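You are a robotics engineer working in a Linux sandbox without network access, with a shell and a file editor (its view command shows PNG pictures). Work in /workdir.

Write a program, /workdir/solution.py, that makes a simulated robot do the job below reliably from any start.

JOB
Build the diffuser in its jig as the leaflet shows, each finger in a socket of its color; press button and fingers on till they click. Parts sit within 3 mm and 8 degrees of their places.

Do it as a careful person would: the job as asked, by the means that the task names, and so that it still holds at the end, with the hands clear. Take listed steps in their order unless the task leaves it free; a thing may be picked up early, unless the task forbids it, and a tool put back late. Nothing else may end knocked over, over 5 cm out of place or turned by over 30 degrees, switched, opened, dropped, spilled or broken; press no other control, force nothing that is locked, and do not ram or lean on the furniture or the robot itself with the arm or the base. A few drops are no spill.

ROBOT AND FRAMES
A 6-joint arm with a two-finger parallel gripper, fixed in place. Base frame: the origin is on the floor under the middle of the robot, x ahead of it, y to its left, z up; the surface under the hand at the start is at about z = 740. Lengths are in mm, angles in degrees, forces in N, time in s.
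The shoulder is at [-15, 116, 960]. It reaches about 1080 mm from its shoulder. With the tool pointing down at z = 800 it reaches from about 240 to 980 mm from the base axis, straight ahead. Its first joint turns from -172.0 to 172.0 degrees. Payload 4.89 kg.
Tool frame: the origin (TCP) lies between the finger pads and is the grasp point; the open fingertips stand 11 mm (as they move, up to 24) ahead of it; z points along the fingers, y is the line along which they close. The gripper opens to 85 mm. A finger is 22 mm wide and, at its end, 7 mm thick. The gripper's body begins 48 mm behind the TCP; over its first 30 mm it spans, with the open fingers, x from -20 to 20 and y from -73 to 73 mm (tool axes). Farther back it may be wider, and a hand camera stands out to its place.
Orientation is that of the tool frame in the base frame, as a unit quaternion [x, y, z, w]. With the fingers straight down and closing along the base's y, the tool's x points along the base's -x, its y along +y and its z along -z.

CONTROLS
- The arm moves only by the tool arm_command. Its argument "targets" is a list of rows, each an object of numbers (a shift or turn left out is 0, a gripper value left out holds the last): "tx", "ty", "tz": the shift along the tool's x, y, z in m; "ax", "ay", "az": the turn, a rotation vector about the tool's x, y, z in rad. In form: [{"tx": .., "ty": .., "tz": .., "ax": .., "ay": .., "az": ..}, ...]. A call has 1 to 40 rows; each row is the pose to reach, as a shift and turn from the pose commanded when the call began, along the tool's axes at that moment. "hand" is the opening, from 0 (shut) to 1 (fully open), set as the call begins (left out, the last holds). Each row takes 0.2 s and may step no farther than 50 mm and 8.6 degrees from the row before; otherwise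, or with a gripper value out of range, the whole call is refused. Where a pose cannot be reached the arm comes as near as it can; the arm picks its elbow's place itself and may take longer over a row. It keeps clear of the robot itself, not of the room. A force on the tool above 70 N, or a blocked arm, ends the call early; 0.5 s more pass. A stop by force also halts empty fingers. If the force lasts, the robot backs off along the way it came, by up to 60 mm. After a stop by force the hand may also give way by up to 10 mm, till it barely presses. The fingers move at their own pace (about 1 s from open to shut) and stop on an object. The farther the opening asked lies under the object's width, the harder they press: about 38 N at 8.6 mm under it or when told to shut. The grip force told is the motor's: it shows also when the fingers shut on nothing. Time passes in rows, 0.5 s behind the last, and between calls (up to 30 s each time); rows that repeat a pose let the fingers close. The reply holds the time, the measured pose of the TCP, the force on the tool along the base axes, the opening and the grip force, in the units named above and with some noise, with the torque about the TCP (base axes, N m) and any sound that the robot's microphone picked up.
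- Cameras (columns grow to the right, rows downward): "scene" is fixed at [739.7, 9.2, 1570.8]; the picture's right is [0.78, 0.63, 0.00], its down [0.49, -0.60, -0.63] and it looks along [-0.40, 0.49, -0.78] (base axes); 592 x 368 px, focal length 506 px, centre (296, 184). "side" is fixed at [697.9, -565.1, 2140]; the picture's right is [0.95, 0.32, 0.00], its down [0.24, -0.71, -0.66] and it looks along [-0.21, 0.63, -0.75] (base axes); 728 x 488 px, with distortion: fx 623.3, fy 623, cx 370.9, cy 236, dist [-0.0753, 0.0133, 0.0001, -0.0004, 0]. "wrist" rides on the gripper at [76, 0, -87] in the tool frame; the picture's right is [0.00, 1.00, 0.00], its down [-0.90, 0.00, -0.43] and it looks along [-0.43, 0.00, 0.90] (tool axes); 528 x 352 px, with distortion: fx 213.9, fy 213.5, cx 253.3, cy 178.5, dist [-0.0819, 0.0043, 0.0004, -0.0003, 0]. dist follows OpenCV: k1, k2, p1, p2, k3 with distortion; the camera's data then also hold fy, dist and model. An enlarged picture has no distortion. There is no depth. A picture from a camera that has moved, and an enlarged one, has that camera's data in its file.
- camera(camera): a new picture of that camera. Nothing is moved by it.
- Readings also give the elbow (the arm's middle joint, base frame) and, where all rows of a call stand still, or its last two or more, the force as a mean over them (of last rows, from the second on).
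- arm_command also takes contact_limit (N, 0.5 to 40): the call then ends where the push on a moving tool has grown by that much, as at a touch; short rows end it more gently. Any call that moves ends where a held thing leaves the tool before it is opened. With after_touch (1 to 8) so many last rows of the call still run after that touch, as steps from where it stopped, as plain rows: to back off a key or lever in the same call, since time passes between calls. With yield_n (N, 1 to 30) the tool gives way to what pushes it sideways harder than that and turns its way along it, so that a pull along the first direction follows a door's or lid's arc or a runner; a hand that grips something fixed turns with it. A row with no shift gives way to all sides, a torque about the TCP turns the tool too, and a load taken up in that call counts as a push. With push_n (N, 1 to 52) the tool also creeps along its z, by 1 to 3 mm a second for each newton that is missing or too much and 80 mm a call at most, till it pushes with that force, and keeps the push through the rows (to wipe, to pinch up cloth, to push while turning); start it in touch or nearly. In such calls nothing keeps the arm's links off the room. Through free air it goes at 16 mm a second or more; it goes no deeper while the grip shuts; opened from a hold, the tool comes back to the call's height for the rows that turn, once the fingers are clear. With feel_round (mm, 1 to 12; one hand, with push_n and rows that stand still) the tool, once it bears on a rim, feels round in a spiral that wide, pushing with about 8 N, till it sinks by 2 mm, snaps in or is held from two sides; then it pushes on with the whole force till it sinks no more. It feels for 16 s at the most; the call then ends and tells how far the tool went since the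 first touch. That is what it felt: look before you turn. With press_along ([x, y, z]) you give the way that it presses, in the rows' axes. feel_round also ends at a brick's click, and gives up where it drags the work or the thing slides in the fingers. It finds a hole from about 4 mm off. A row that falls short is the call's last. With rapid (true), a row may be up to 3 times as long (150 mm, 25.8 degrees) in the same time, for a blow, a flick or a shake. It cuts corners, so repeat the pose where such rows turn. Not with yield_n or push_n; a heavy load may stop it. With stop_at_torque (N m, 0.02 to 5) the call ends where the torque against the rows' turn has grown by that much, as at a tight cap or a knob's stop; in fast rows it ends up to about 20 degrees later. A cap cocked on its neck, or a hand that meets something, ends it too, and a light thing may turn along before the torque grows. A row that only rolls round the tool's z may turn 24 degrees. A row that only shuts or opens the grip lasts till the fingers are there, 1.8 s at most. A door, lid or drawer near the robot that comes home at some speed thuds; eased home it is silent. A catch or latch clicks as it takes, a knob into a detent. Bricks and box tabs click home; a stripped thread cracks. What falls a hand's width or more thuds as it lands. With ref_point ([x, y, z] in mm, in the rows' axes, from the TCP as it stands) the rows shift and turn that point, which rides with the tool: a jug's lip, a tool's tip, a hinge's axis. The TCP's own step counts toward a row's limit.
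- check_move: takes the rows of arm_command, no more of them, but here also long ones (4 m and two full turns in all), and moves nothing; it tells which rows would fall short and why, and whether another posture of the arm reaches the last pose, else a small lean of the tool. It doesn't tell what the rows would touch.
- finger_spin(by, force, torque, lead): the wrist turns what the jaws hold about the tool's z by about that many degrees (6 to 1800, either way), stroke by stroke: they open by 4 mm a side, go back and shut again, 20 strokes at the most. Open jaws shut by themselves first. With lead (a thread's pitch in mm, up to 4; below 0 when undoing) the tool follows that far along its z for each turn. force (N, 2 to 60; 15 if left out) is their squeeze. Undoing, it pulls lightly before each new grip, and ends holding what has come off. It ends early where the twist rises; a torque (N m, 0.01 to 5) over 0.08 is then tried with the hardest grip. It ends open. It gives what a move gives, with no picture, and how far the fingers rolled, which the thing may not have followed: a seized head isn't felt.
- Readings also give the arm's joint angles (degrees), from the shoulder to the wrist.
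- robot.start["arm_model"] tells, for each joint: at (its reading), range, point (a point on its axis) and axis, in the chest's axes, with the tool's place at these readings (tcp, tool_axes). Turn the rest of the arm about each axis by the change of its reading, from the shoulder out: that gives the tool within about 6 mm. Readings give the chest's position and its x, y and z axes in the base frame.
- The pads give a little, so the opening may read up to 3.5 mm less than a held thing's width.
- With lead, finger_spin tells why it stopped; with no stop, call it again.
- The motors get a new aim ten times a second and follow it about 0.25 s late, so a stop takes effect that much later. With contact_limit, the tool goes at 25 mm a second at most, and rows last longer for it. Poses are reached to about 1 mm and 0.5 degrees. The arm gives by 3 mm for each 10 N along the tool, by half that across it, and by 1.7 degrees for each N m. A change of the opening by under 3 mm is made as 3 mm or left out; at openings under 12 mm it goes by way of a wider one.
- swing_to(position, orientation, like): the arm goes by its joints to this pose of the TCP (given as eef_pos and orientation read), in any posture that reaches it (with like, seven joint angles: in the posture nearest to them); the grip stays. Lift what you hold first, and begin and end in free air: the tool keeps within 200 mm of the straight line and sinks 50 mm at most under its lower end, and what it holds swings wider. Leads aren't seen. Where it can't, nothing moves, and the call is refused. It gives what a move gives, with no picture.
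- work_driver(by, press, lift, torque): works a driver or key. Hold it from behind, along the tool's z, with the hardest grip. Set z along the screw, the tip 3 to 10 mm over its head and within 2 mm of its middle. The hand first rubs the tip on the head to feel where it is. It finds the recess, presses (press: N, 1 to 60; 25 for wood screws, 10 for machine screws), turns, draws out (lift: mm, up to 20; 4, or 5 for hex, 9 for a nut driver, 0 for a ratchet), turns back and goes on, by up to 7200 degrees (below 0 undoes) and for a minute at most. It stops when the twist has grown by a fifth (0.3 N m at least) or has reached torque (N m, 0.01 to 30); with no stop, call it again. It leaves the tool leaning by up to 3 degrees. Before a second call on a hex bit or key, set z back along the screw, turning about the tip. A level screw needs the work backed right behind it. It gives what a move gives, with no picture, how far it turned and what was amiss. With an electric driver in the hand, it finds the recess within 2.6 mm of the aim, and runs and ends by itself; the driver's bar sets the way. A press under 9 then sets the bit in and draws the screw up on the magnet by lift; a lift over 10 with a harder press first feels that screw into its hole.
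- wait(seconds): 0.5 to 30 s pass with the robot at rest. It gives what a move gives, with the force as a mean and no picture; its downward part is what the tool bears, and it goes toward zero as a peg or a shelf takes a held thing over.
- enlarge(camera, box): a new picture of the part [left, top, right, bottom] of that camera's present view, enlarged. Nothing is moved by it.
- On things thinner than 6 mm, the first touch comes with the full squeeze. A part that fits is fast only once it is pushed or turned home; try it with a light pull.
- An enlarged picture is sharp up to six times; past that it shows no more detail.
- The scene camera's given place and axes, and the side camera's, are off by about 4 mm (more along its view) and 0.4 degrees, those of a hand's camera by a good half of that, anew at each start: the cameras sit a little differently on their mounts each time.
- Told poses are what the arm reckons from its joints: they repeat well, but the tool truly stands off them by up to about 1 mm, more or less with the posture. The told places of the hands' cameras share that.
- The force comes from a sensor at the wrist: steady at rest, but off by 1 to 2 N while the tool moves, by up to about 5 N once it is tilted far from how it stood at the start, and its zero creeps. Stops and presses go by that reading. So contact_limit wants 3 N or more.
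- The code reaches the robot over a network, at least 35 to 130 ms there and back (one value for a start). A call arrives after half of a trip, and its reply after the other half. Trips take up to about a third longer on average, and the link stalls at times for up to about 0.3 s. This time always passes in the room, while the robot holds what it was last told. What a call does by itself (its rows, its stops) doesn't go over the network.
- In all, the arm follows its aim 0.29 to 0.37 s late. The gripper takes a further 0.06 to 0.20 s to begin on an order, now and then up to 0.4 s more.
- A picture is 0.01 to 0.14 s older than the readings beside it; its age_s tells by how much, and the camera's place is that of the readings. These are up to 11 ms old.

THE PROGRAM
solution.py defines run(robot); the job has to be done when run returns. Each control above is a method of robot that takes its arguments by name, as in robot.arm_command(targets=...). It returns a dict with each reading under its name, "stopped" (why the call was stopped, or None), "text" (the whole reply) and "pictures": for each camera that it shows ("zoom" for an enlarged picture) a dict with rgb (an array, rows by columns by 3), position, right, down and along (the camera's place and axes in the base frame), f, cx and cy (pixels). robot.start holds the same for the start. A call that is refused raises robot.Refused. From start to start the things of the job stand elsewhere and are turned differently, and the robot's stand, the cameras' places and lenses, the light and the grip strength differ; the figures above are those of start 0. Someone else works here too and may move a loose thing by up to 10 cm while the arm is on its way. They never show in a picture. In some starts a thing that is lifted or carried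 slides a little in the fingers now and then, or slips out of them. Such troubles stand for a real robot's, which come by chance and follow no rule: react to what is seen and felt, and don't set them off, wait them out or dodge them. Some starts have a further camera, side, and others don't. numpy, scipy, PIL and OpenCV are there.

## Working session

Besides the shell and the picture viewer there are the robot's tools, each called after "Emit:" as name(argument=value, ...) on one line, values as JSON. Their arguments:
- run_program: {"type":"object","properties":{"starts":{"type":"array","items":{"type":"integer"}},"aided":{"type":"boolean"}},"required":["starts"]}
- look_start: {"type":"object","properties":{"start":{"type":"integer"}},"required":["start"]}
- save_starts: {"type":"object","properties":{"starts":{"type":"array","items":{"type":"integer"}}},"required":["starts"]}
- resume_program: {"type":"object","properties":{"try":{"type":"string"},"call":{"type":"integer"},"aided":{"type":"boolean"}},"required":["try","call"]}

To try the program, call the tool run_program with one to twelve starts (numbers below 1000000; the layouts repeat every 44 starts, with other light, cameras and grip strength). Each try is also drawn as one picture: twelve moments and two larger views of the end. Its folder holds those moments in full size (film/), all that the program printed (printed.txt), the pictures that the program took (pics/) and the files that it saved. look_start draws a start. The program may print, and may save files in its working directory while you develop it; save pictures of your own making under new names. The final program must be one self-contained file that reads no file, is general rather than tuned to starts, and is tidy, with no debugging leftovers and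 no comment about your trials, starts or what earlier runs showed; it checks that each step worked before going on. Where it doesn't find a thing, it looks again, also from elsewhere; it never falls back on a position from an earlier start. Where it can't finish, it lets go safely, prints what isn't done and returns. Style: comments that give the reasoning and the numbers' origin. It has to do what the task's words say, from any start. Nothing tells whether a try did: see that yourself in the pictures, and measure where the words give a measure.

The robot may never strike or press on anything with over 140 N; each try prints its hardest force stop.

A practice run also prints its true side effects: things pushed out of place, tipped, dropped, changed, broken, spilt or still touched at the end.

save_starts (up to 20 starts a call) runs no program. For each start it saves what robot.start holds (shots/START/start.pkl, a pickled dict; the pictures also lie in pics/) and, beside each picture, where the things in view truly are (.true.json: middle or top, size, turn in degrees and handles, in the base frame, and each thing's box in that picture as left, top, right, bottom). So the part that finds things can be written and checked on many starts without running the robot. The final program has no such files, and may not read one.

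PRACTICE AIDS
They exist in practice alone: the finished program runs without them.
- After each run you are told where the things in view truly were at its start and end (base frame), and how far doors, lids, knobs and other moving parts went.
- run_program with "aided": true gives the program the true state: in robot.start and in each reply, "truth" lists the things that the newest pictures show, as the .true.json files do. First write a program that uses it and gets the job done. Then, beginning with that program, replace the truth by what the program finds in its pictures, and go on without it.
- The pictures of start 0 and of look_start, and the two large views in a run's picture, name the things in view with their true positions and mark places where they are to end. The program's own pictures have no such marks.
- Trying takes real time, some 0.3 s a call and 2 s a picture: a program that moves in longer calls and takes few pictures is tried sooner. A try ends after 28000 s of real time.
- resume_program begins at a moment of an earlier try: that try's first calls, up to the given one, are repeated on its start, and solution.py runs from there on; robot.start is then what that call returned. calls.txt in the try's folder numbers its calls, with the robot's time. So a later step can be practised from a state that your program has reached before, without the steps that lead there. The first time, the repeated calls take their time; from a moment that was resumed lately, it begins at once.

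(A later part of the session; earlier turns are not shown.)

```bash
cd /workdir/dev; cat src/40_bench.py src/50_planner.py
```

```text
# --------------------------------------------------------------- the bench

# The station's frame lies under the jig: x to the right, y away from the robot.
JIG_FROM_RACK = np.array([-150.0, 50.0, 0.0])
LEGS, LEG_TOP = np.array([59 * heading(angle) for angle in (0, 90, 180, 270)]), 74.0
# What the hand keeps off, as corners of boxes: the rack, the neighbours' work (hair rollers
# and their taller heater on the left, a folding brush on the right), and the jig's legs.
BRUSH = np.array([(315, -70, -99), (425, 5, 24)])
KEEP_OFF = [((109, -116, -99), (191, 16, RACK_TOP)), ((-900, -165, -99), (-243, 200, 68)),
            ((-900, -165, -99), (-415, 200, 140)), BRUSH,
            *((leg - (7, 7, 99), leg + (7, 7, LEG_TOP)) for leg in LEGS)]
# The leaflets stand behind the mat and lean back by 35 degrees. Until the foot of the
# diffuser's has been seen, and for the neighbours', the mat's edge plus 25 mm stands for it.
LEAFLET_FOOT, LEAFLET_LEAN, LEAFLET_TOP, LEAFLET_HALF = 149.0, np.radians(35), 275.0, 185.0
# Where parts are sought: between the neighbours, from the bench's edge to the leaflets.
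PARTS_LEFT, PARTS_RIGHT, PARTS_FRONT = -240.0, 420.0, -430.0
TALLEST = 140.0


def sits_at(part, home, slack=1.0):
    """The task's measure, 3 mm and 8 degrees. The plate repeats every 120 degrees; all else is round.

    A picture from above tells height only by size, to about 3 mm, so that is allowed for.
    """
    turned = wrap(bearing(part.R[:, 0]) - bearing(home.R[:, 0]), 120) * (part.kind == "plate")
    return (norm((part.p - home.p) * [1, 1, 0.5]) < 3 * slack
            and max(angle_between(part.axis, home.axis), abs(turned)) < 8 * slack)


class Bench:
    """What stands where, and how much room that leaves."""

    def __init__(self, rack):
        self.rack = rack
        self.table = float(rack.p[2])
        self.station = Thing("station", rack.place(JIG_FROM_RACK), rack.R)
        self.bowl = Thing("bowl", self.station.p, rack.R)
        self.loose, self.built = [], []
        self.mirages = []                   # things that looked like parts only from afar
        self.foot = (0.0, LEAFLET_FOOT)     # the leaflet's foot, as slope and offset of a line

    @property
    def holes(self):
        return self.rack.place(RACK_HOLES)

    def fitted(self, kind):
        return [part for part in self.built if part.kind == kind]

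    def known(self, kind):
        return [part for part in self.loose if part.kind == kind]

    def missing(self, kind):
        """How many parts of a kind are still to be fitted."""
        return (3 if kind in FINGERS else 1) - len(self.fitted(kind))

    def next_kind(self):
        return next((kind for kind in ORDER if self.missing(kind)), None)

    def home(self, kind):
        """The place of a part on the post. The leaflet's top view has a pink socket toward the reader."""
        return Thing(kind, self.bowl.p + SEAT[kind] * UP, self.station.R @ turn(-90 * UP))

    def socket(self, index):
        """The place of a finger that is home."""
        plate = self.fitted("plate")[0]
        return Thing(socket_colour(index), plate.place(socket_offset(index) + PLATE_FACE * UP), plate.R)

    def open_sockets(self, colour):
        sockets = [self.socket(index) for index in range(6) if socket_colour(index) == colour]
        return [socket for socket in sockets if all(norm(finger.p - socket.p) > 15 for finger in self.fitted(colour))]

    def socket_under(self, finger):
        """The open socket that a loose finger stands in, clicked or not; or None."""
        return next((socket for socket in self.open_sockets(finger.kind) if sits_at(finger, socket, 2)), None)

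    def on_jig(self, point):
        return norm((point - self.bowl.p)[:2]) < RIM_RADIUS and point[2] > self.table + SEAT["baffle"]

    def floor_at(self, point):
        """The height of what a thing there rests on: face plate, rack or bench."""
        on_rack = (abs(self.rack.own(point)[:2]) < RACK_HALF).all()
        return self.table + (FACE_HOME if self.on_jig(point) else RACK_TOP * on_rack)

    def rests_plainly(self, finger):
        """Is it all on the bench, or all on the rack? Only then one picture tells its pose."""
        floors = {self.floor_at(finger.place(height * UP)) for height in (-PEG, FINGER_TOP[finger.kind])}
        return len(floors) == 1 and not self.on_jig(finger.middle)

    def leaflet_foot(self, x):
        foot = np.polyval(self.foot, x)
        return np.where(abs(x) < LEAFLET_HALF, foot, np.clip(foot, LEAFLET_FOOT - 20, LEAFLET_FOOT))

    def room(self, points, ignore=None):
        """The least distance from points to anything but the bench top."""
        own = self.station.own(points)
        slope = (self.leaflet_foot(own[:, 0]) - own[:, 1]) * np.cos(LEAFLET_LEAN) + own[:, 2] * np.sin(LEAFLET_LEAN)
        gaps = [np.maximum(slope, own[:, 2] - LEAFLET_TOP).min()]
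        near = own[:, 2] < max(TALLEST + 30, own[:, 2].min() + 30)
        own, points = own[near], points[near]
        gaps += [box_distance(np.maximum(low - own, own - high)).min() for low, high in KEEP_OFF]
        gaps += [distance_to(thing, points).min() for thing in [self.bowl] + self.built + self.loose
                 if thing is not ignore]
        return min(gaps)

    def find_leaflet(self, view):
        """Its foot is the nearest thin dark line across the bare bench behind the mat."""
        x, y = np.meshgrid(np.arange(-150.0, 151, 4), np.arange(125.0, 250))
        feet = []
        for slope in np.arange(-0.3, 0.31, 0.01):
            green = view.sample(view.project(self.station.place(np.stack([x, y + slope * x, 0 * x], -1))))[..., 1]
            darkness = np.median(np.nan_to_num(1 - green[6:] / green[:-6]), axis=1)
            peaks = np.nonzero((darkness > 0.12) & (darkness >= ndimage.maximum_filter1d(darkness, 5)))[0]
            if len(peaks):
                feet.append((darkness[peaks[0]], slope, y[peaks[0] + 6, 0]))
        if feet:
            _, slope, offset = max(feet)
            self.foot = (slope, offset - 5)     # the printed frame, 4 mm in, may have been taken for it

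    def behind_jig(self, eye, points):
        """Which points the jig, or what is built on it, hides from an eye. It is taken in slices."""
        slices = [(self.bowl.p, height, radius) for height, radius in
                  ((10, 42), (28, 42), (48, 44), (62, 55), (78, 63), (RIM_TOP, 63))]
        slices += [(leg, height, 9) for leg in self.station.place(LEGS) for height in (12, 30, 48, 66)]
        slices += [(self.bowl.p, height, 49) for height in (105, 123)] * (len(self.built) > 3)
        start = points @ [1, 1j, 0]
        drift = (eye @ [1, 1j, 0] - start) / (eye[2] - points[..., 2])
        return np.any([abs(start + drift * (self.table + height - points[..., 2]) - centre @ [1, 1j, 0]) < radius
                       for centre, height, radius in slices], axis=0)

    def hidden_share(self, eye, points):
        return 0.0 if self.on_jig(points.mean(0)) else self.behind_jig(eye, points).mean()

    def in_sight(self, view, points):
        """Which points of the search area a picture shows; the fingertips cut in under its middle."""
        local, own = (points - view.p) @ view.R, self.station.own(points)[..., :2]
        on_brush = ((own > BRUSH[0, :2] - 10) & (own < BRUSH[1, :2] + 10)).all(-1)      # it is teal, too
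        # The leaflets show pink and teal pictures from about 20 mm above their foot on.
        x, y = np.moveaxis(own, -1, 0)
        in_area = (x > PARTS_LEFT) & (x < PARTS_RIGHT) & (y > PARTS_FRONT) & (y < self.leaflet_foot(x) + 14)
        return (view.shows(points) & (local[..., 1] < TIP_LINE * local[..., 2]) & in_area & ~on_brush
                & ~self.behind_jig(view.p, points))

    def spot(self, view, centre, half):
        """Rough poses of the loose parts in a picture, and of the fingers' colours that are left over."""
        def top_view(height, explained):
            rest = view.without(map(solid_points, explained))
            rgb, points = rest.from_above(level(centre, self.table + height), half, 1.0)
            rgb[~self.in_sight(view, points)] = np.nan
            return rgb, points

        found = spot_standing_fingers(view, self.holes[self.in_sight(view, self.holes)])
        if self.missing("plate"):
            found += spot_plates(*top_view(FINGER_RADIUS, []), self.table)
        low = top_view(FINGER_RADIUS, found)
        others = [part for colour in FINGERS for part in spot_fingers(*low, colour, self.table)]
        if self.missing("button"):
            others += spot_buttons(*low, self.table)
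        if self.missing("baffle"):      # the rack's holes look like its bore
            others += [part for part in spot_baffles(*top_view(25, found), self.table)
                       if norm((self.holes - part.p)[:, :2]).min() > 12]
        # A loose plate that is only partly in the picture would pass for strays.
        strays = [] if self.missing("plate") else spot_strays(*top_view(FINGER_RADIUS, found + others), self.table, 70)
        for part in others + strays:
            part.p[2] += self.floor_at(part.middle) - self.table
        return found + others, strays

    def update(self, view, centre, half):
        """Replaces what was known of the part of the bench that the picture shows."""
        found, strays = self.spot(view, centre, half)

        def outdated(part):
            points = solid_points(part)
            return (self.in_sight(view, points).all() and (abs(points - centre)[:, :2] < half).all()
                    or any(new.kind == part.kind and distance_to(new, part.middle) < 3 for new in found))

        self.loose = [part for part in self.loose if not outdated(part)]
        self.add(found)
        self.add_strays(strays)

    def add(self, parts):
        for part in parts:
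            if all(part.kind != ghost.kind or norm(part.middle - ghost.middle) > 8 for ghost in self.mirages):
                self.loose.append(part)

    def add_strays(self, strays):
        """Colour close to a known finger is a piece of that finger."""
        for stray in strays:
            if all(distance_to(part, stray.p) > 12 for part in self.known(stray.kind)):
                self.add([stray])

    def colours_on_jig(self, ring_colours=FINGERS):
        """The points of each fitted finger, and of the socket rings."""
        rings = [self.socket(index) for index in range(6 * len(self.fitted("plate")))]
        return ([solid_points(part) for part in self.built if part.kind in FINGERS]
                + [ring.place(lathe([(0, SOCKET_RING)])) for ring in rings if ring.kind in ring_colours])

    def update_jig(self, view):
        """Measures bowl and plate anew, as they are loose in the jig, and notes what lies on the plate."""
        bare = view.without(self.colours_on_jig(()), 0)
        bowl = track([bare], self.bowl, STANDING)
        if bowl.match < 0.4:
            raise Setback("the bowl is not seen upright in its jig")
        self.bowl = Thing("bowl", level(bowl.p, self.table), self.bowl.R)
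        self.loose = [part for part in self.loose if not self.on_jig(part.middle)]
        for before in self.fitted("plate"):
            seen = track([bare], before, (3, 3, 0.5, 0.1, 0.1, 6))
            if seen.match < 0.4:
                raise Setback("the face plate is not seen in the bowl")
            plate = Thing("plate", level(seen.p, before.p[2]), turn(bearing(seen.R[:, 0]) * UP))
            self.built[1:] = [plate] + [part.seen_from(before).carried_by(plate) for part in self.built[2:]]
            self.spot_on_plate(view, plate.place(PLATE_FACE * UP))

    def spot_on_plate(self, view, face):
        def top_view(explained):
            rgb, points = view.without(explained).from_above(face + FINGER_RADIUS * UP, RIM_RADIUS, 1.0)
            rgb[norm((points - face)[..., :2]) > RIM_RADIUS - 2] = np.nan
            return rgb, points

        if self.missing("button"):
            buttons = spot_buttons(*top_view(self.colours_on_jig()), face[2])
            return self.add([part for part in buttons if norm(part.p - face) > 20])
        # A lying finger fills nine tenths of its stencil; a ring with a finger standing in it, two thirds.
        with_rings = top_view(self.colours_on_jig(()))
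        lying = [part for colour in FINGERS for part in spot_fingers(*with_rings, colour, face[2], 0.76)]
        self.add(lying)
        standing = [socket for colour in FINGERS for socket in self.open_sockets(colour) if socket_filled(view, socket)]
        rest = top_view(self.colours_on_jig() + [solid_points(part) for part in lying])
        self.add_strays(standing + spot_strays(*rest, face[2], 40))

    def spot_on_post(self, view, kind):
        """A part that slipped out of the hand may have come down over the post by itself."""
        guesses = [self.home(kind)]
        if kind == "plate":
            guesses = spot_plates(*view.from_above(guesses[0].place(PLATE_FACE * UP), 75, 1.0), guesses[0].p[2])
        return [part for part in (track([view], guess, ON_POST[kind]) for guess in guesses) if part.match > 0.6]


# ------------------------------------------------------------ planning poses

WRIST_RADIUS = 68.0
# Room that is ample, that will just do, and that is kept while travelling fast.
AMPLE, SCANT, TRAVEL = 7.0, 2.5, 14.0
# A TCP this high over the bench takes any part over the built diffuser.
CRUISE = 180.0
HOVER = 14.0        # free height under pads or part before a careful descent
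RELEASE = 7.0       # the pads give by up to 3.5 mm, so this much more frees a part
# The lean for taking a lying finger; the other 50 degrees are swung out at the rack.
# More would bring the camera down on the bench.
UPEND = -40.0


@dataclass(eq=False)
class Grip:
    """A tool pose at a part, the opening to come with, and the widths it may close to."""
    pose: Pose
    opening: float
    widths: list
    shifting: bool = False      # good only for laying the part elsewhere
    hover: Pose = None          # where the hand comes from and goes back to


class Planner:
    """Chooses poses and routes that are in reach and clear of everything known."""

    def __init__(self, linkage, bench):
        self.linkage, self.bench = linkage, bench
        self.tried = []         # grips that have failed since the last good one

    def pose(self, point, yaw, tilt=0.0):
        """With the yaw unwrapped into the last joint's range."""
        home = self.linkage.homeward(point)
        return Pose(np.array(point, float), home + wrap(yaw - home), tilt)

    # -- room

    def margin(self, pose, opening, load=None, ignore=None):
        """The room round hand, wrist and load (in tool coordinates); -inf if out of reach."""
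        wrist = self.linkage.wrist(pose)
        if wrist is None:
            return -np.inf
        pads, rest = (pose.place(points) for points in hand_points(round(opening)))
        # The pads work 1 mm over a floor on purpose, so only what stands beside them counts.
        points = [rest, pads + AMPLE / 2 * UP]
        if load is not None:
            points.append(pose.place(solid_points(load)))
        return min(self.bench.room(np.concatenate(points), ignore), rest[:, 2].min() - self.bench.table + AMPLE / 2,
                   self.bench.room(wrist, ignore) - WRIST_RADIUS, wrist[:, 2].min() - self.bench.table - WRIST_RADIUS)

    def raised(self, pose, z):
        """pose lifted to z. Reach shrinks with height, so it is drawn in where it has to be."""
        inward = level(self.linkage.base - pose.p, 0)
        for pull in range(0, 61, 6):
            lifted = pose.at(level(pose.p, max(pose.p[2], z)) + pull * inward / norm(inward))
            if self.linkage.wrist(lifted) is not None:
                break
        return lifted

    def way_up(self, pose, hover):
        yield pose
        yield from pose.line_to(hover, 15)
        yield from hover.line_to(self.raised(hover, self.bench.table + CRUISE), 20)

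    def way_margin(self, poses, opening, needed, load=None, ignore=None):
        """The least room at any of the poses; it ends early where that is under what is needed."""
        least = np.inf
        for pose in poses:
            least = min(least, self.margin(pose, opening, load, ignore))
            if least < needed:
                break
        return least

    def working_margin(self, pose, opening, needed, ignore=None):
        """The room at a pose and on the way up from it."""
        return self.way_margin(self.way_up(pose, pose.shifted(45 * UP)), opening, needed, ignore=ignore)

    @staticmethod
    def choose(options, margin_of, least=SCANT, ample=AMPLE):
        """The first option with ample room, else the roomiest that will do, else None."""
        best = None
        for option in options:
            margin = margin_of(option, least)
            if margin >= ample:
                return option
            if margin >= least:
                best, least = option, margin + 0.5
        return best

    def route(self, start, goal, opening, load=None):
        """Corners of the lowest clear way: up, across and down, else by way of easier reach."""
        def inward(pose):
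            """Nearer the robot, upright, and well off the last joint's stops."""
            spoke, home = level(pose.p - self.linkage.base, 0), self.linkage.homeward(pose.p)
            return Pose(pose.p - spoke * max(0.0, 1 - 700 / norm(spoke)), np.clip(pose.yaw, home - 140, home + 140))

        def can_lift(pose, lifted):     # every pose was chosen with room straight above it
            return norm((lifted.p - pose.p)[:2]) < 1 or self.way_margin(pose.line_to(lifted, 15), opening, 0, load) > 0

        for detour in (False, True):
            for height in self.bench.table + np.arange(60, 331, 30):
                first, last = self.raised(start, height), self.raised(goal, height)
                corners = [first] + [inward(first), inward(last)] * detour + [last]
                across = [pose for a, b in zip([first] + corners, corners) for pose in a.line_to(b, 20, 6)]
                if (self.way_margin(across[::-1], opening, TRAVEL, load) >= TRAVEL
                        and can_lift(start, first) and can_lift(goal, last)):
                    return corners + [goal]
        return None

    # -- looking

    def gaze(self, target, distance, yaw, tilt=0.0, aim=0.15):
        """The pose that has target before the camera; aim 0.15 is the middle of its free view."""
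        in_view = CAMERA_AT + distance * np.array([-aim, 0, 1]) / np.hypot(aim, 1)
        return self.pose(target - self.pose(target, yaw, tilt).R @ in_view, yaw, tilt)

    def lookout(self, target, distance, radius, opening, yaw, load=None, other_eye=None):
        """A pose to see a patch from as steeply as may be, past the jig, with little turning from yaw.

        For depth, the line of sight is kept 25 degrees or more from that of the other eye.
        """
        patch = target + lathe([(0, radius)])[::6]
        options = []
        for turned, tilt, farther in itertools.product(range(-165, 166, 15), range(-40, 31, 10), (0, 40)):
            pose = self.gaze(target, distance + farther, yaw + turned, tilt)
            eye = pose.place(CAMERA_AT)
            if other_eye is None or angle_between(eye - target, other_eye - target) > 25:
                options.append((300 * self.bench.hidden_share(eye, patch) + max(angle_between(eye - target, UP), 9)
                                + 0.3 * abs(tilt) + 0.1 * abs(pose.yaw - yaw) + 0.2 * farther, pose))
        return next((pose for _, pose in sorted(options, key=lambda option: option[0])
                     if self.margin(pose, opening, load) >= TRAVEL and self.working_margin(pose, opening, 0) > 0), None)

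    # -- gripping

    def upright_grips(self, part):
        """Round the hub of a standing part, with the pads' middle line crossing its axis."""
        width, low, middle = HUB[part.kind]
        for tilt in (0, -7, 7, -14, 14, -24, 24):
            ahead = (low + tip_drop(width, tilt) - middle) / np.cos(np.radians(tilt))
            for turned in sorted(range(-165, 166, 15), key=abs):
                pose = self.pose(part.p, self.linkage.homeward(part.p) + turned, tilt)
                yield Grip(pose.at(part.place(middle * UP) - ahead * pose.R[:, 2]), width + 11, [width])

    def floor_pose(self, point, floor, yaw, tilt):
        """The pads' low corner 1 mm over the floor, and point in the middle of what they cover."""
        sine, cosine = abs(np.sin(np.radians(tilt))), np.cos(np.radians(tilt))
        rise = point[2] - floor - 1
        inset = min(PAD_HALF, rise / max(2 * sine, 1e-6))
        on_pad = np.array([-np.sign(tilt) * (PAD_HALF - inset), 0, tip_lead(14) - (rise - inset * sine) / cosine])
        pose = self.pose(point, yaw, tilt)
        return pose.at(point - pose.R @ on_pad)

    def upending_grips(self, finger):
        """Leaning over the tip. The pads cover the thick end and leave 5 mm of peg free below them."""
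        pose = self.floor_pose(finger.place(13 * UP), floor_under(finger), bearing(finger.axis),
                               UPEND - 0.4 * FINGER_DIP[finger.kind])
        return [Grip(pose, opening, [14]) for opening in (25, 21)]

    def shifting_grips(self, finger, askews, tilts, shifts):
        """Grips on a finger in any pose. Taken askew it turns into line; at 90 degrees it is held by its ends."""
        points, length = solid_points(finger), PEG + FINGER_TOP[finger.kind]
        floors = [floor for floor in self.bench.table + np.array([0, RACK_TOP, FACE_HOME])
                  if 4 < finger.middle[2] - floor < 25]
        ends = finger.place(np.outer((-PEG, length - PEG), UP))
        low = level(finger.middle, ends[:, 2].min() - 1)        # both ends need cover
        for askew, tilt, side, (shift, spare), floor in itertools.product(askews, tilts, (0, 180), shifts, floors):
            yaw = bearing(finger.axis) + side + askew
            # The pads have to be over the finger. A leaning one has only its corner that low.
            extent = np.ptp(ends @ heading(yaw)) / 2
            if abs(shift) <= (max(extent, PAD_HALF - 5) if abs(tilt) < 20 else 0 if askew else extent):
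                yield Grip(self.floor_pose(low + shift * heading(yaw), floor, yaw, tilt),
                           np.ptp(points @ heading(yaw + 90)) + spare, [10, 14, length], shifting=True)

    def approaches(self, grips, part):
        """Each grip from straight above; beside the bowl, which overhangs, also from aslant."""
        top = solid_points(part)[:, 2].max()
        for grip in grips:
            pose = grip.pose
            if any(norm(pose.p - old.p) < 4 and norm(pose.R - old.R).max() < 0.15 for old in self.tried):
                continue
            rise = top + HOVER - (pose.p[2] - tip_drop(14, pose.tilt))
            yield replace(grip, hover=pose.shifted(rise * UP))
            if pose.tilt and norm((part.p - self.bench.bowl.p)[:2]) < 110:
                back = np.sign(pose.tilt) * np.tan(np.radians(max(abs(pose.tilt), 35))) * heading(pose.yaw)
                yield replace(grip, hover=pose.shifted(rise * (UP - back)))

    def grip_margin(self, part, grip, needed):
        """The hand's room, in and out. The part only has to come free; it may brush what it lay against."""
        margin = self.way_margin(self.way_up(grip.pose, grip.hover), grip.opening, needed, ignore=part)
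        if margin < needed:
            return margin
        if self.bench.room(grip.pose.place(jaw_points(grip.opening)) + AMPLE / 2 * UP, part) < 0:
            return -np.inf      # something else would come between the pads
        load = solid_points(part.seen_from(grip.pose))
        at_rest, *lifted = (self.bench.room(pose.place(load), part) for pose in self.way_up(grip.pose, grip.hover))
        return margin if min(lifted) > min(at_rest, 0) - 2 else -np.inf

    def choose_grip(self, part):
        """The most useful grip that there is room for, or None. Each kind has its least room."""
        kinds = [(self.upright_grips(part), SCANT)] * bool(part.upright)
        if part.kind in FINGERS:
            if lies_flat(part):
                kinds.append((self.upending_grips(part), 5.0))
            tilts, shifts = (0, -6, 6, -13, 13, -22, 22, -32, 32), ((0, 10), (0, 7), (6, 7), (-6, 7))
            kinds.append((self.shifting_grips(part, (0, 90, 18, -18, 35, -35), tilts, shifts), SCANT))
            # In a tight corner: more lean and less to spare; then any angle; at last by one end only.
            usual, odd = (0, 90, 15, -15, 30, -30), (83, -83, 45, -45, 60, -60, 72, -72)
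            for askews, shifts in ((usual, (0, 6, -6, 12, -12)), (odd, (0, 6, -6, 12, -12)), (usual, (17, -17))):
                kinds.append((self.shifting_grips(part, askews, tilts + (-42, 42, 52), [(s, 5) for s in shifts]), 0.5))
        chosen = (self.choose(self.approaches(grips, part), partial(self.grip_margin, part), least)
                  for grips, least in kinds)
        return next(filter(None, chosen), None)

    # -- placing

    def holding(self, held, point, yaw, tilt):
        """The pose that brings a held part's origin to point."""
        pose = self.pose(point, yaw, tilt)
        return pose.at(point - pose.R @ held.p)

    def free_spots(self, part):
        """Open places on the bench before the jig, the most central first."""
        spots = [self.bench.station.place(np.array([x, y, 0.0])) for x in range(-160, 161, 40)
                 for y in range(-130, -331, -40)]
        need = 40 + SOLIDS[part.kind][0][3]
        return sorted((spot for spot in spots if self.bench.room(spot[None] + 5 * UP) > need),
                      key=lambda spot: norm(spot - self.bench.station.place(np.array([0, -210.0, 0]))))


def upright_tilt(held):
    """The hand's tilt at which a held part stands upright."""
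    return float(np.degrees(np.arctan2(held.axis[0], -held.axis[2])))


def between_pads(held, width):
    """A part as the closing pads leave it: centred, and a finger in line with them."""
    if held.kind in FINGERS and width > 20:     # held by its ends
        return held
    axis = held.axis * [1, 0, 1] / np.hypot(held.axis[0], held.axis[2])
    side = np.array([0.0, 1.0, 0.0])
    R = held.R if held.kind == "plate" else np.c_[np.cross(side, axis), side, axis]
    return Thing(held.kind, held.middle * [1, 0, 1] - MIDDLE[held.kind] * R[:, 2], R)
```

```bash
cd /workdir/dev; cat src/70_worker.py
```

```text
# ------------------------------------------------ moving, looking, handling

# How far a held part's pose may have changed, along and about its own axes. The pads fix y.
# It slides downward between them, which in a hand that swings may be along x as well.
HELD_UPRIGHT, HELD_LEANING = (0.5, 0.3, 4, 0.3, 3, 0.1), (2.5, 0.3, 3, 0.3, 4, 0.1)
HELD_PLATE = (1.5, 1.5, 3, 4, 4, 4)
TOUCH = 5.0         # N; the moving force reading is off by up to 2
# Places in the station's frame from which the bench is searched: all round the jig; then
# in between and farther out, under the bowl between the jig's legs, and on the bowl.
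SURVEY = [(0, 115, 0), (150, 50, 0), (150, -190, 0), (-110, -190, 0), (-130, 50, 0)]
NOOKS = [(0, -300, 0), (0, -110, 0), (-170, -60, 0), (-80, 120, 0), (80, 120, 0), (280, -40, 0), (280, -280, 0),
         (50, -50, 0), (50, 50, 0), (-50, 50, 0), (-50, -50, 0), (0, 0, FACE_HOME)]


class Worker:
    """The basic skills. Each raises Setback where it did not work."""

    def __init__(self, robot):
        self.robot = robot
        self.arm = Arm(robot)
        self.eyes = Eyes(robot, self.arm)
        self.bench = self.planner = None
        self.held = None        # the part in the hand, in tool coordinates
        self.grip = None        # how it was taken
        self.lost_at = None     # where to look first for a part that went astray

    # -- moving

    def travel(self, goal):
        if goal is None:
            raise Setback("no pose with enough room")
        corners = self.planner.route(self.arm.pose, goal, self.arm.opening, self.held)
        if corners is None:
            raise Setback("no clear way there")
        poses, last = [], self.arm.pose
        for corner in corners:
            if norm(corner.p - last.p) + abs(corner.yaw - last.yaw) + abs(corner.tilt - last.tilt) > 0.5:
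                # The arm lags by 0.3 s, so it waits at each corner rather than cut it.
                poses += last.line_to(corner, 35 if self.held else 45) + [corner] * 2
                last = corner
        arrived = self.arm.send(poses + [goal])
        self.check_grip()
        if not arrived:
            raise Setback("the arm did not get where it was sent")

    def check_grip(self):
        if self.held and self.arm.width < self.arm.opening - 4:
            lost, self.held = self.held.carried_by(self.arm.tool), None
            self.lost_at = level(lost.p, self.bench.floor_at(lost.p))
            self.arm.set_hand(self.arm.opening)     # until it opens, the robot stops every move
            self.arm.slide(self.arm.pose.p + HOVER * UP)
            raise Setback(f"the {NAMES[lost.kind]} slipped out of the hand")

    # -- looking

    def find_station(self):
        """Finds the rack in the first pictures, or else by a look round from above."""
        views = [View(self.robot.start["pictures"][name], white=self.eyes.white)
                 for name in ("wrist", "scene", "side") if name in self.robot.start["pictures"]]
        for view in itertools.chain(views, self.look_round()):
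            rack = spot_rack(view, NOMINAL_TABLE, self.arm.linkage.base)
            if rack and self.calibrate(rack):
                return
        raise GiveUp("the station was not found")

    def look_round(self):
        base = self.arm.linkage.base
        first = bearing(self.arm.p - base)
        self.arm.slide(level(self.arm.p, NOMINAL_TABLE + 340), 45)
        for turned in (0, 25, 50, 25, 0, -25, -50):
            point = level(base + 560 * heading(first + turned), NOMINAL_TABLE + 340)
            goal = Pose(point, self.arm.linkage.homeward(point))
            self.arm.send(self.arm.pose.line_to(goal) + [goal] * 2)
            yield self.eyes.whole()

    def calibrate(self, rack):
        """Looks at the rack from three sides, near and far, and aslant for the depth."""
        self.bench = Bench(rack)
        self.planner = Planner(self.arm.linkage, self.bench)
        home, sightings = self.arm.linkage.homeward(rack.p), []
        for turned, tilt, distance in ((0, 0, 300), (90, 0, 300), (90, 0, 185), (90, -25, 220),
                                       (0, -30, 220), (0, 0, 190), (-90, 0, 185), (-90, 0, 300)):
            pose = self.planner.gaze(rack.p + RACK_TOP * UP, distance, home + turned, tilt)
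            if not self.planner.route(self.arm.pose, pose, self.arm.opening):
                continue
            self.travel(pose)
            view = self.eyes.patch(rack.p + RACK_TOP * UP, 80 if sightings else 125)
            if not sightings:
                rack = spot_rack(view, rack.p[2], self.arm.linkage.base)
                if rack is None:
                    return False
                self.eyes.balance(view, rack)
            sightings.append((view, self.eyes.sight_holes(view, rack)))
        if sum(len(sighted) >= 3 for _, sighted in sightings) < 5:
            return False
        rack, miss = self.eyes.calibrate(sightings, rack)
        self.bench = self.planner.bench = Bench(rack)
        return miss < 0.6

    def look_at(self, target, distance, radius, yaw=None, other_eye=None):
        yaw = self.arm.pose.yaw if yaw is None else yaw
        self.travel(self.planner.lookout(target, distance, radius, self.arm.opening, yaw, self.held, other_eye))

    def find_leaflet(self):
        behind = self.bench.station.place(np.array([0.0, LEAFLET_FOOT, 0.0]))
        self.look_at(behind, 340, 20, self.arm.linkage.homeward(behind))
        self.bench.find_leaflet(self.eyes.patch(self.bench.station.place(np.array([0.0, 185.0, 0.0])), 165))

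    def look_into_bowl(self, yaw=None):
        """Brings what is known of the jig up to date. Gives the picture."""
        bench, kind = self.bench, self.bench.next_kind()
        self.look_at(bench.bowl.p + RIM_TOP * UP, 190, 50, yaw)
        view = self.eyes.close_up(Thing("plate", bench.bowl.p + RIM_TOP * UP, np.eye(3)))
        bench.update_jig(view)
        if kind in ON_POST and not bench.known(kind):
            bench.add(bench.spot_on_post(view, kind))
        return view

    def scan(self, centre, radius):
        """Brings the list of loose parts up to date round a point."""
        self.bench.update(self.eyes.patch(centre, radius), centre, 1.3 * radius)

    def survey(self, place):
        """A wide look round a place. One that cannot be got at is left to the looks beside it."""
        with contextlib.suppress(Setback):
            if self.bench.on_jig(place):
                self.look_into_bowl()
            else:
                self.look_at(place, 340, 20, self.arm.linkage.homeward(place))
                self.scan(place, 210)

    def search(self, kind):
        """Looks from place to place till all parts of a kind are accounted for."""
        bench, near, self.lost_at = self.bench, self.lost_at, None
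        places = list(bench.station.place(np.array(SURVEY + NOOKS)))
        if near is not None:
            places = sorted([near] + places, key=lambda place: norm((place - near)[:2]))
        for place in places:
            self.survey(place)
            if len(bench.known(kind)) >= bench.missing(kind):
                return
        if not bench.known(kind):
            raise Setback(f"no {NAMES[kind]} was found")

    def locate(self, kind, effort=lambda part: 0):
        """A fresh, exact pose of a loose part; someone may have moved it since it was last seen."""
        bench = self.bench
        for _ in range(6):
            if self.lost_at is not None or not bench.known(kind):
                self.search(kind)
            target = min(bench.known(kind), key=effort).middle
            if bench.on_jig(target):
                self.look_into_bowl()
            else:
                self.look_at(level(target, bench.table), 250, 50 if kind == "plate" else 24)
                self.scan(level(target, bench.table), 130)
            part = min(bench.known(kind), key=lambda part: norm(part.middle - target), default=None)
            exact = part and norm((part.middle - target)[:2]) < 25 and self.measure(part)
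            if exact:
                return exact
        raise Setback(f"no {NAMES[kind]} was recognised from close by")

    def measure(self, part):
        """The exact pose of a loose part that is before the camera, or None if it is no such part."""
        bench, view = self.bench, self.eyes.close_up(part, 12)
        guesses = [part] if part.upright else [part, end_for_end(part)]
        exact = max((track([view], guess, resting_freedom(guess)) for guess in guesses), key=lambda fit: fit.match)
        enough = 0.6
        if part.kind in FINGERS and (exact.match < 0.85 or not bench.rests_plainly(exact)):
            exact = self.study(part, view, exact)
            enough = 0.3 if bench.socket_under(exact) else 0.5      # its own socket's ring takes half its outline
        bench.loose.remove(part)
        if exact.match < enough:
            bench.mirages.append(part)
            return None
        bench.loose.append(exact)
        return exact

    def study(self, rough, view, plain):
        """A finger's pose from two sides, for one that may lean on something; plain is the one view's answer."""
        self.look_at(rough.middle, 200, 15, other_eye=view.p)
        others = [solid_points(part) for part in self.bench.known(rough.kind) if part is not rough]
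        views = [picture.without(others + self.bench.colours_on_jig([rough.kind]), 1.5)
                 for picture in (view, self.eyes.close_up(rough, 20))]
        plain = track(views, plain, resting_freedom(plain))
        free = [track(views, guess, FREE) for guess in [plain] + fingers_from_silhouettes(views, rough)]
        # A freer fit always matches a little better.
        return max([plain] + free, key=lambda fit: fit.match + 0.1 * (fit is plain))

    def has_moved(self, part):
        """A last look before a grip. Where the jig hides the part, the touch has to tell."""
        if self.bench.hidden_share(self.arm.tool.place(CAMERA_AT), solid_points(part)) > 0.4:
            return False
        there = track([self.eyes.close_up(part)], part, resting_freedom(part), (2.0, 1.0, 0.8))
        # Seen aslant, a finger with one end on a sheet of card seems up to 4 mm off.
        return there.match < 0.35 or norm(there.middle - part.middle) > 4.5

    def see_in_hand(self):
        """Measures how the part sits in the fingers now."""
        tool = self.arm.tool
        expected = self.held.carried_by(tool)
        view = self.eyes.close_up(expected)
        swung = abs(self.arm.pose.tilt - self.grip.pose.tilt) > 20
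        freedom = HELD_PLATE if expected.kind == "plate" else HELD_LEANING if swung else HELD_UPRIGHT
        near, far = (track([view], expected, freedom, spans) for spans in ((1.5, 0.8, 0.6), (6, 3, 1.5, 0.8, 0.6)))
        seen = far if far.match > near.match + 0.1 else near
        # A small change is as likely the picture's error as a real one.
        if seen.match > 0.5 and (norm(seen.p - expected.p) > 1.0 or angle_between(seen.axis, expected.axis) > 3):
            self.held = seen.seen_from(tool)

    # -- handling

    def pick(self, part):
        arm, grip = self.arm, self.planner.choose_grip(part)
        if grip is None:
            self.planner.tried.clear()
            raise Setback(f"there is no room to take the {NAMES[part.kind]}")
        self.planner.tried.append(grip.pose)
        arm.set_hand(grip.opening)
        self.travel(grip.hover)
        if self.has_moved(part):
            raise Setback(f"the {NAMES[part.kind]} is no longer where it was")
        # The pads may come down on a sheet of card beside the part; they still reach under its middle then.
        if arm.feel(grip.pose.p, TOUCH) and arm.p[2] > grip.pose.p[2] + 3.5:
            arm.slide(grip.hover.p)
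            raise Setback(f"the hand touched something on its way to the {NAMES[part.kind]}")
        arm.centre_on(grip.pose.p)
        arm.set_hand(0)
        if not any(-4 < arm.width - width < 2.5 for width in grip.widths):      # on nothing, or wedged askew
            arm.set_hand(grip.opening)
            arm.slide(grip.hover.p)
            raise Setback(f"the fingers did not close on the {NAMES[part.kind]}")
        self.bench.loose.remove(part)
        self.planner.tried.clear()
        self.held, self.grip = between_pads(part.seen_from(arm.tool), arm.width), grip
        arm.slide(grip.hover.p, 8)
        self.check_grip()

    def let_go(self, rise):
        """Opens just enough to come free, and draws straight up."""
        self.held = None
        self.arm.set_hand(self.arm.opening + RELEASE)
        self.arm.slide(self.arm.pose.p + rise * UP)

    def set_aside(self):
        """Puts the held part down in the open, as it lay; a finger so that it can be upended."""
        planner, table, tilt = self.planner, self.bench.table, self.grip.pose.tilt
        as_taken = self.held.carried_by(self.grip.pose.at(np.zeros(3)))
        height = max(-solid_points(as_taken)[:, 2].min(), tip_drop(14, tilt))
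        lies = as_taken.kind in FINGERS and not as_taken.upright

        def laid(pose):
            part = self.held.carried_by(pose)
            return lying_finger(part.kind, part.p, bearing(part.axis), table) if lies else part

        def margin(pose, needed):
            room = planner.working_margin(pose, self.arm.opening + RELEASE, needed)
            if not lies or room < needed:
                return room
            # It may roll a little, so the next grip is given 6 mm to spare.
            return min(room, planner.working_margin(planner.upending_grips(laid(pose))[0].pose, 25, needed + 6) - 6)

        poses = (planner.pose(level(spot, table + height), self.arm.pose.yaw + turned, tilt)
                 for spot in planner.free_spots(self.held) for turned in sorted(range(-180, 180, 20), key=abs))
        # With its tip toward the robot a finger is easiest to upend.
        pose = planner.choose((pose for pose in poses if not lies
                               or abs(wrap(bearing(laid(pose).axis) - self.arm.linkage.homeward(pose.p))) < 50), margin)
        if pose is None:
            raise GiveUp("there is no free place on the bench")
        self.travel(pose.shifted(22 * UP))
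        self.arm.feel(pose.p - 6 * UP, TOUCH - 1, 3)
        self.check_grip()
        self.bench.loose.append(laid(pose))
        self.let_go(45)
```

```bash
cd /workdir/dev; cat src/80_job.py
```

```text
# ------------------------------------------------------------------ the job

PRESS = 26.0        # N; button and fingers click home at under 20
# Where to try next if a part meets the rim of its hole, in the hand's axes: along the pads
# first, since they fix the other direction. The chamfers take in 1.5 mm to each side.
NUDGES = [(0, 0), (2, 0), (-2, 0), (0, 2), (0, -2), (4, 0), (-4, 0)]
# A peg that stops this far under the rim is in its hole; the chamfer alone gives 1.5 mm.
PEG_IN = 2.8


class Job(Worker):
    """The leaflet's steps."""

    def build(self):
        self.persist(self.find_station)
        self.persist(self.find_leaflet)
        for place in self.bench.station.place(np.array(SURVEY)):
            self.survey(place)
        self.persist(self.look_into_bowl)
        while kind := self.bench.next_kind():
            self.persist(self.fit_finger if kind in FINGERS else self.fit_on_post, kind)
            print(f"{NAMES[kind]} fitted")
        self.persist(self.inspect)

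    def persist(self, step, *arguments):
        for _ in range(10):
            try:
                self.put_back()
                return step(*arguments)
            except Setback as setback:
                print(f"trying again: {setback}")
                if self.bench:
                    self.bench.mirages.clear()      # what was passed over gets a second look
        raise GiveUp("a step failed ten times")

    def put_back(self):
        """Frees the hand: a finger that was taken upright goes into the rack, all else on the bench."""
        if self.held and self.held.kind in FINGERS and not self.grip.shifting and abs(upright_tilt(self.held)) < 20:
            with contextlib.suppress(Setback):
                self.stand_in_rack()
        if self.held:
            self.set_aside()

    def withdraw(self):
        self.put_back()
        front = self.bench.station.place(np.array([0.0, -230.0, 280.0]))
        self.travel(self.planner.pose(front, self.arm.pose.yaw))

    def undone(self):
        """The names of the parts that are not fitted."""
        return [NAMES[kind] for kind in ORDER for _ in range(self.bench.missing(kind) if self.bench else 1)]

    # -- mating

    def mate(self, point, yaws, entry, depth, aside=None):
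        """Lowers the held part, upright, toward point till it is so deep in its mate.

        yaws gives the hand's possible headings. The rim is met entry mm over point. A part
        may have slid in the pads unseen, so after a miss the height of the rim is felt on
        the bare top, aside from the hole.
        """
        def plan():
            poses = (self.planner.holding(self.held, point, yaw, upright_tilt(self.held)) for yaw in yaws())
            pose = self.planner.choose(poses, lambda pose, needed: self.planner.working_margin(
                pose.shifted(PEG * UP), self.arm.opening + RELEASE, needed, self.bench.bowl if entry > 30 else None))
            if pose is None:
                raise Setback(f"there is no room to fit the {NAMES[self.held.kind]}")
            return pose

        # From 30 mm up the camera sees a finger clear of its socket's ring, which has the same colour.
        self.travel(plan().shifted((entry + 30) * UP))
        self.see_in_hand()
        pose = plan()
        if angle_between(self.held.carried_by(pose).axis, UP) > 5:
            raise Setback(f"the {NAMES[self.held.kind]} has turned in the fingers")
        shifts = [along * heading(pose.yaw) + across * heading(pose.yaw + 90) for along, across in NUDGES]
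        if aside is not None:
            shifts[1:1] = [aside, shifts[0]]
        rim = pose.p[2] + entry
        for shift in shifts:
            stop = self.touch_down(pose.shifted(shift), rim + PEG)
            if shift is aside:
                rim = stop
            elif stop < rim - depth:
                return
            self.arm.slide(level(self.arm.pose.p, max(rim, stop) + PEG + 3))
        self.arm.slide(self.arm.pose.p + HOVER * UP)
        raise Setback(f"the {NAMES[self.held.kind]} did not go in")

    def touch_down(self, aim, height):
        """From a height over aim down to a light touch. Gives the height of the stop."""
        arm, ready = self.arm, aim.at(level(aim.p, height))
        arm.send(arm.pose.line_to(ready, 8) + [ready] * 2)
        arm.centre_on(aim.p)
        self.check_grip()
        arm.feel(level(arm.pose.p, aim.p[2] - 10), TOUCH, 2)
        self.check_grip()
        return arm.p[2]

    def press(self):
        """Presses on in steps of about 5 N till it clicks, and takes the load off again."""
        arm, start = self.arm, self.arm.pose.p
        for depth in np.arange(2.5, 23, 2.5):
            if arm.clicked or arm.force[2] > PRESS:
                break
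            arm.slide(start - depth * UP, 1.3)
            self.check_grip()
        arm.slide(level(start, arm.p[2]), 3)

    def press_home(self, home):
        """Presses on a part's top with the shut fingertips, where the pads' friction was not enough."""
        arm, top = self.arm, home.place((SOLIDS[home.kind][-1][1] + tip_lead(0)) * UP)
        arm.set_hand(0)
        yaws = self.yaws_near_home(bearing(home.p - self.bench.bowl.p) + np.arange(0, 360, 90))
        self.bench.loose = [part for part in self.bench.loose if norm(part.p - home.p) > 10]
        pose = self.planner.choose((self.planner.pose(top, yaw) for yaw in yaws),
                                   lambda pose, needed: self.planner.working_margin(pose, 0, needed))
        self.travel(pose and pose.shifted(30 * UP))
        arm.clicked = False
        if abs(self.touch_down(pose, top[2] + HOVER) - top[2]) < 5:
            self.press()
        is_down = abs(arm.p[2] - top[2]) < 3.5
        arm.slide(arm.pose.p + 30 * UP)
        if not (arm.clicked or is_down):
            raise Setback(f"the {NAMES[home.kind]} does not click home")

    def true_up(self):
        """Turns the plate back to its heading by the finger that has just clicked in.

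        The bowl turns easily in the jig, so every finger can leave it a degree or two off.
        """
        arm, centre = self.arm, self.bench.fitted("plate")[0].p
        spoke = self.held.carried_by(arm.tool).p - centre
        error = np.clip(wrap(bearing(spoke) - bearing(self.bench.home("plate").R[:, 0]), 60), -12, 12)
        if abs(error) > 1.5:
            goal = Pose(centre + turn(-error * UP) @ (arm.pose.p - centre), arm.pose.yaw - error, arm.pose.tilt)
            arm.send(arm.pose.line_to(goal, 1) + [goal] * 2)

    def yaws_near_home(self, angles):
        home = self.arm.linkage.homeward(self.bench.bowl.p)
        return sorted(angles, key=lambda angle: abs(wrap(angle - home)))

    # -- checking

    def confirm(self, home):
        """Counts a part as fitted only once it is seen at its place."""
        self.bench.built.append(home)       # the hand has to keep off it already
        try:
            view = self.look_into_bowl()
            if home.kind in FINGERS:
                there = socket_filled(view, self.bench.built[-1])
            else:
                seen = track([view], home, ON_POST[home.kind])
                there = seen.match > 0.4 and sits_at(seen, home)
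            if not there:
                raise Setback(f"the {NAMES[home.kind]} is not at its place")
        except Setback:
            self.lost_at = self.bench.built.pop().p
            raise

    def inspect(self):
        view, bench = self.look_into_bowl(), self.bench
        whole = all(socket_filled(view, bench.socket(index)) for index in range(6))
        if not (whole and sits_at(bench.fitted("plate")[0], bench.home("plate"))):
            raise GiveUp("the finished diffuser does not look like the leaflet's")

    # -- the steps

    def fit_on_post(self, kind):
        """Baffle, plate and button are all taken by the hub and lowered over the post."""
        part, arm = self.locate(kind), self.arm
        home, entry = self.bench.home(kind), POST_TOP - SEAT[kind]

        def yaws():
            if kind != "plate":
                return self.yaws_near_home(arm.linkage.homeward(home.p) + np.arange(0, 360, 30))
            first = arm.pose.yaw + bearing(home.R[:, 0]) - bearing(self.held.carried_by(arm.pose).R[:, 0])
            return self.yaws_near_home(first + np.arange(0, 360, 120))

        arm.clicked = False
        if sits_at(part, home):
            self.bench.loose.remove(part)
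        else:
            self.pick(part)
            self.mate(home.p, yaws, entry, max(entry - 10, 4))
            if kind == "button":
                self.press()
            self.let_go(entry + 20)
        self.lost_at = home.p
        if kind == "button" and not arm.clicked:
            self.press_home(home)
        self.lost_at = None
        self.confirm(home)

    def fit_finger(self, colour):
        """Takes a finger through as many stages as it needs: into the open, the rack, a socket."""
        def effort(finger):
            """One that is on the plate or the rack is in the others' way."""
            grip = self.planner.choose_grip(finger)
            return grip is None, -self.bench.floor_at(finger.middle), bool(grip and grip.shifting)

        for _ in range(6):
            finger = self.locate(colour, effort)
            if socket := self.bench.socket_under(finger):
                self.press_home(socket)
                return self.confirm(socket)
            self.pick(finger)
            if self.grip.shifting:
                self.set_aside()
            elif abs(upright_tilt(self.held)) > 3:
                self.stand_in_rack()
            else:
                return self.plug_in()
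        raise Setback("the finger would not stand in the rack")

    def stand_in_rack(self):
        """A leaning pad's corner meets the rack first; the finger drops the last 3 mm by itself."""
        bench, planner, colour, tilt = self.bench, self.planner, self.held.kind, upright_tilt(self.held)
        holes = [hole for hole in bench.holes
                 if all(distance_to(part, hole) > 30 for part in bench.loose if part.middle[2] > hole[2])]
        options = ((hole, self.arm.pose.yaw + turned)
                   for turned in sorted(range(-180, 180, 15), key=abs) for hole in holes)
        best = planner.choose(options, lambda option, needed: planner.working_margin(
            planner.holding(self.held, option[0] + 14 * UP, option[1], tilt), self.arm.opening + RELEASE, needed),
            SCANT + 6, AMPLE + 6)
        if best is None:
            raise Setback("there is no room at the rack")
        hole, yaw = best
        inward = level(bench.rack.p - hole, 0)
        self.mate(hole, lambda: [yaw], PEG, PEG_IN, 14 * inward / norm(inward))
        bench.loose.append(Thing(colour, hole, np.eye(3)))
        self.let_go(45)

    def plug_in(self):
        """The pads close along the circle of sockets, where they pass between the neighbours."""
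        bench, arm, colour = self.bench, self.arm, self.held.kind

        def next_socket():
            """Where something lies on the plate, the socket farthest from it."""
            socket = max(bench.open_sockets(colour),
                         key=lambda socket: min([50] + [distance_to(part, socket.p) for part in bench.loose]))
            outward = bearing(socket.p - bench.bowl.p)
            return socket, outward, self.yaws_near_home([outward, outward + 180])

        self.look_into_bowl(self.planner.pose(bench.bowl.p, next_socket()[2][0]).yaw)
        socket, outward, yaws = next_socket()
        arm.clicked = False
        self.mate(socket.p, lambda: yaws, PEG, PEG_IN, 10 * heading(outward))
        self.press()
        if arm.clicked:
            self.true_up()
        self.let_go(45)
        self.lost_at = socket.p
        if not arm.clicked:
            self.press_home(socket)
        self.lost_at = None
        self.confirm(socket)


def run(robot):
    job = Job(robot)
    try:
        job.build()
    except (Setback, GiveUp, robot.Refused) as reason:
        print(f"Stopped: {reason}. Not fitted: {', '.join(job.undone()) or 'nothing'}.")
    try:
        if job.bench:
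            job.withdraw()
    except (Setback, GiveUp, robot.Refused) as reason:
        print(f"Could not withdraw: {reason}.")
```

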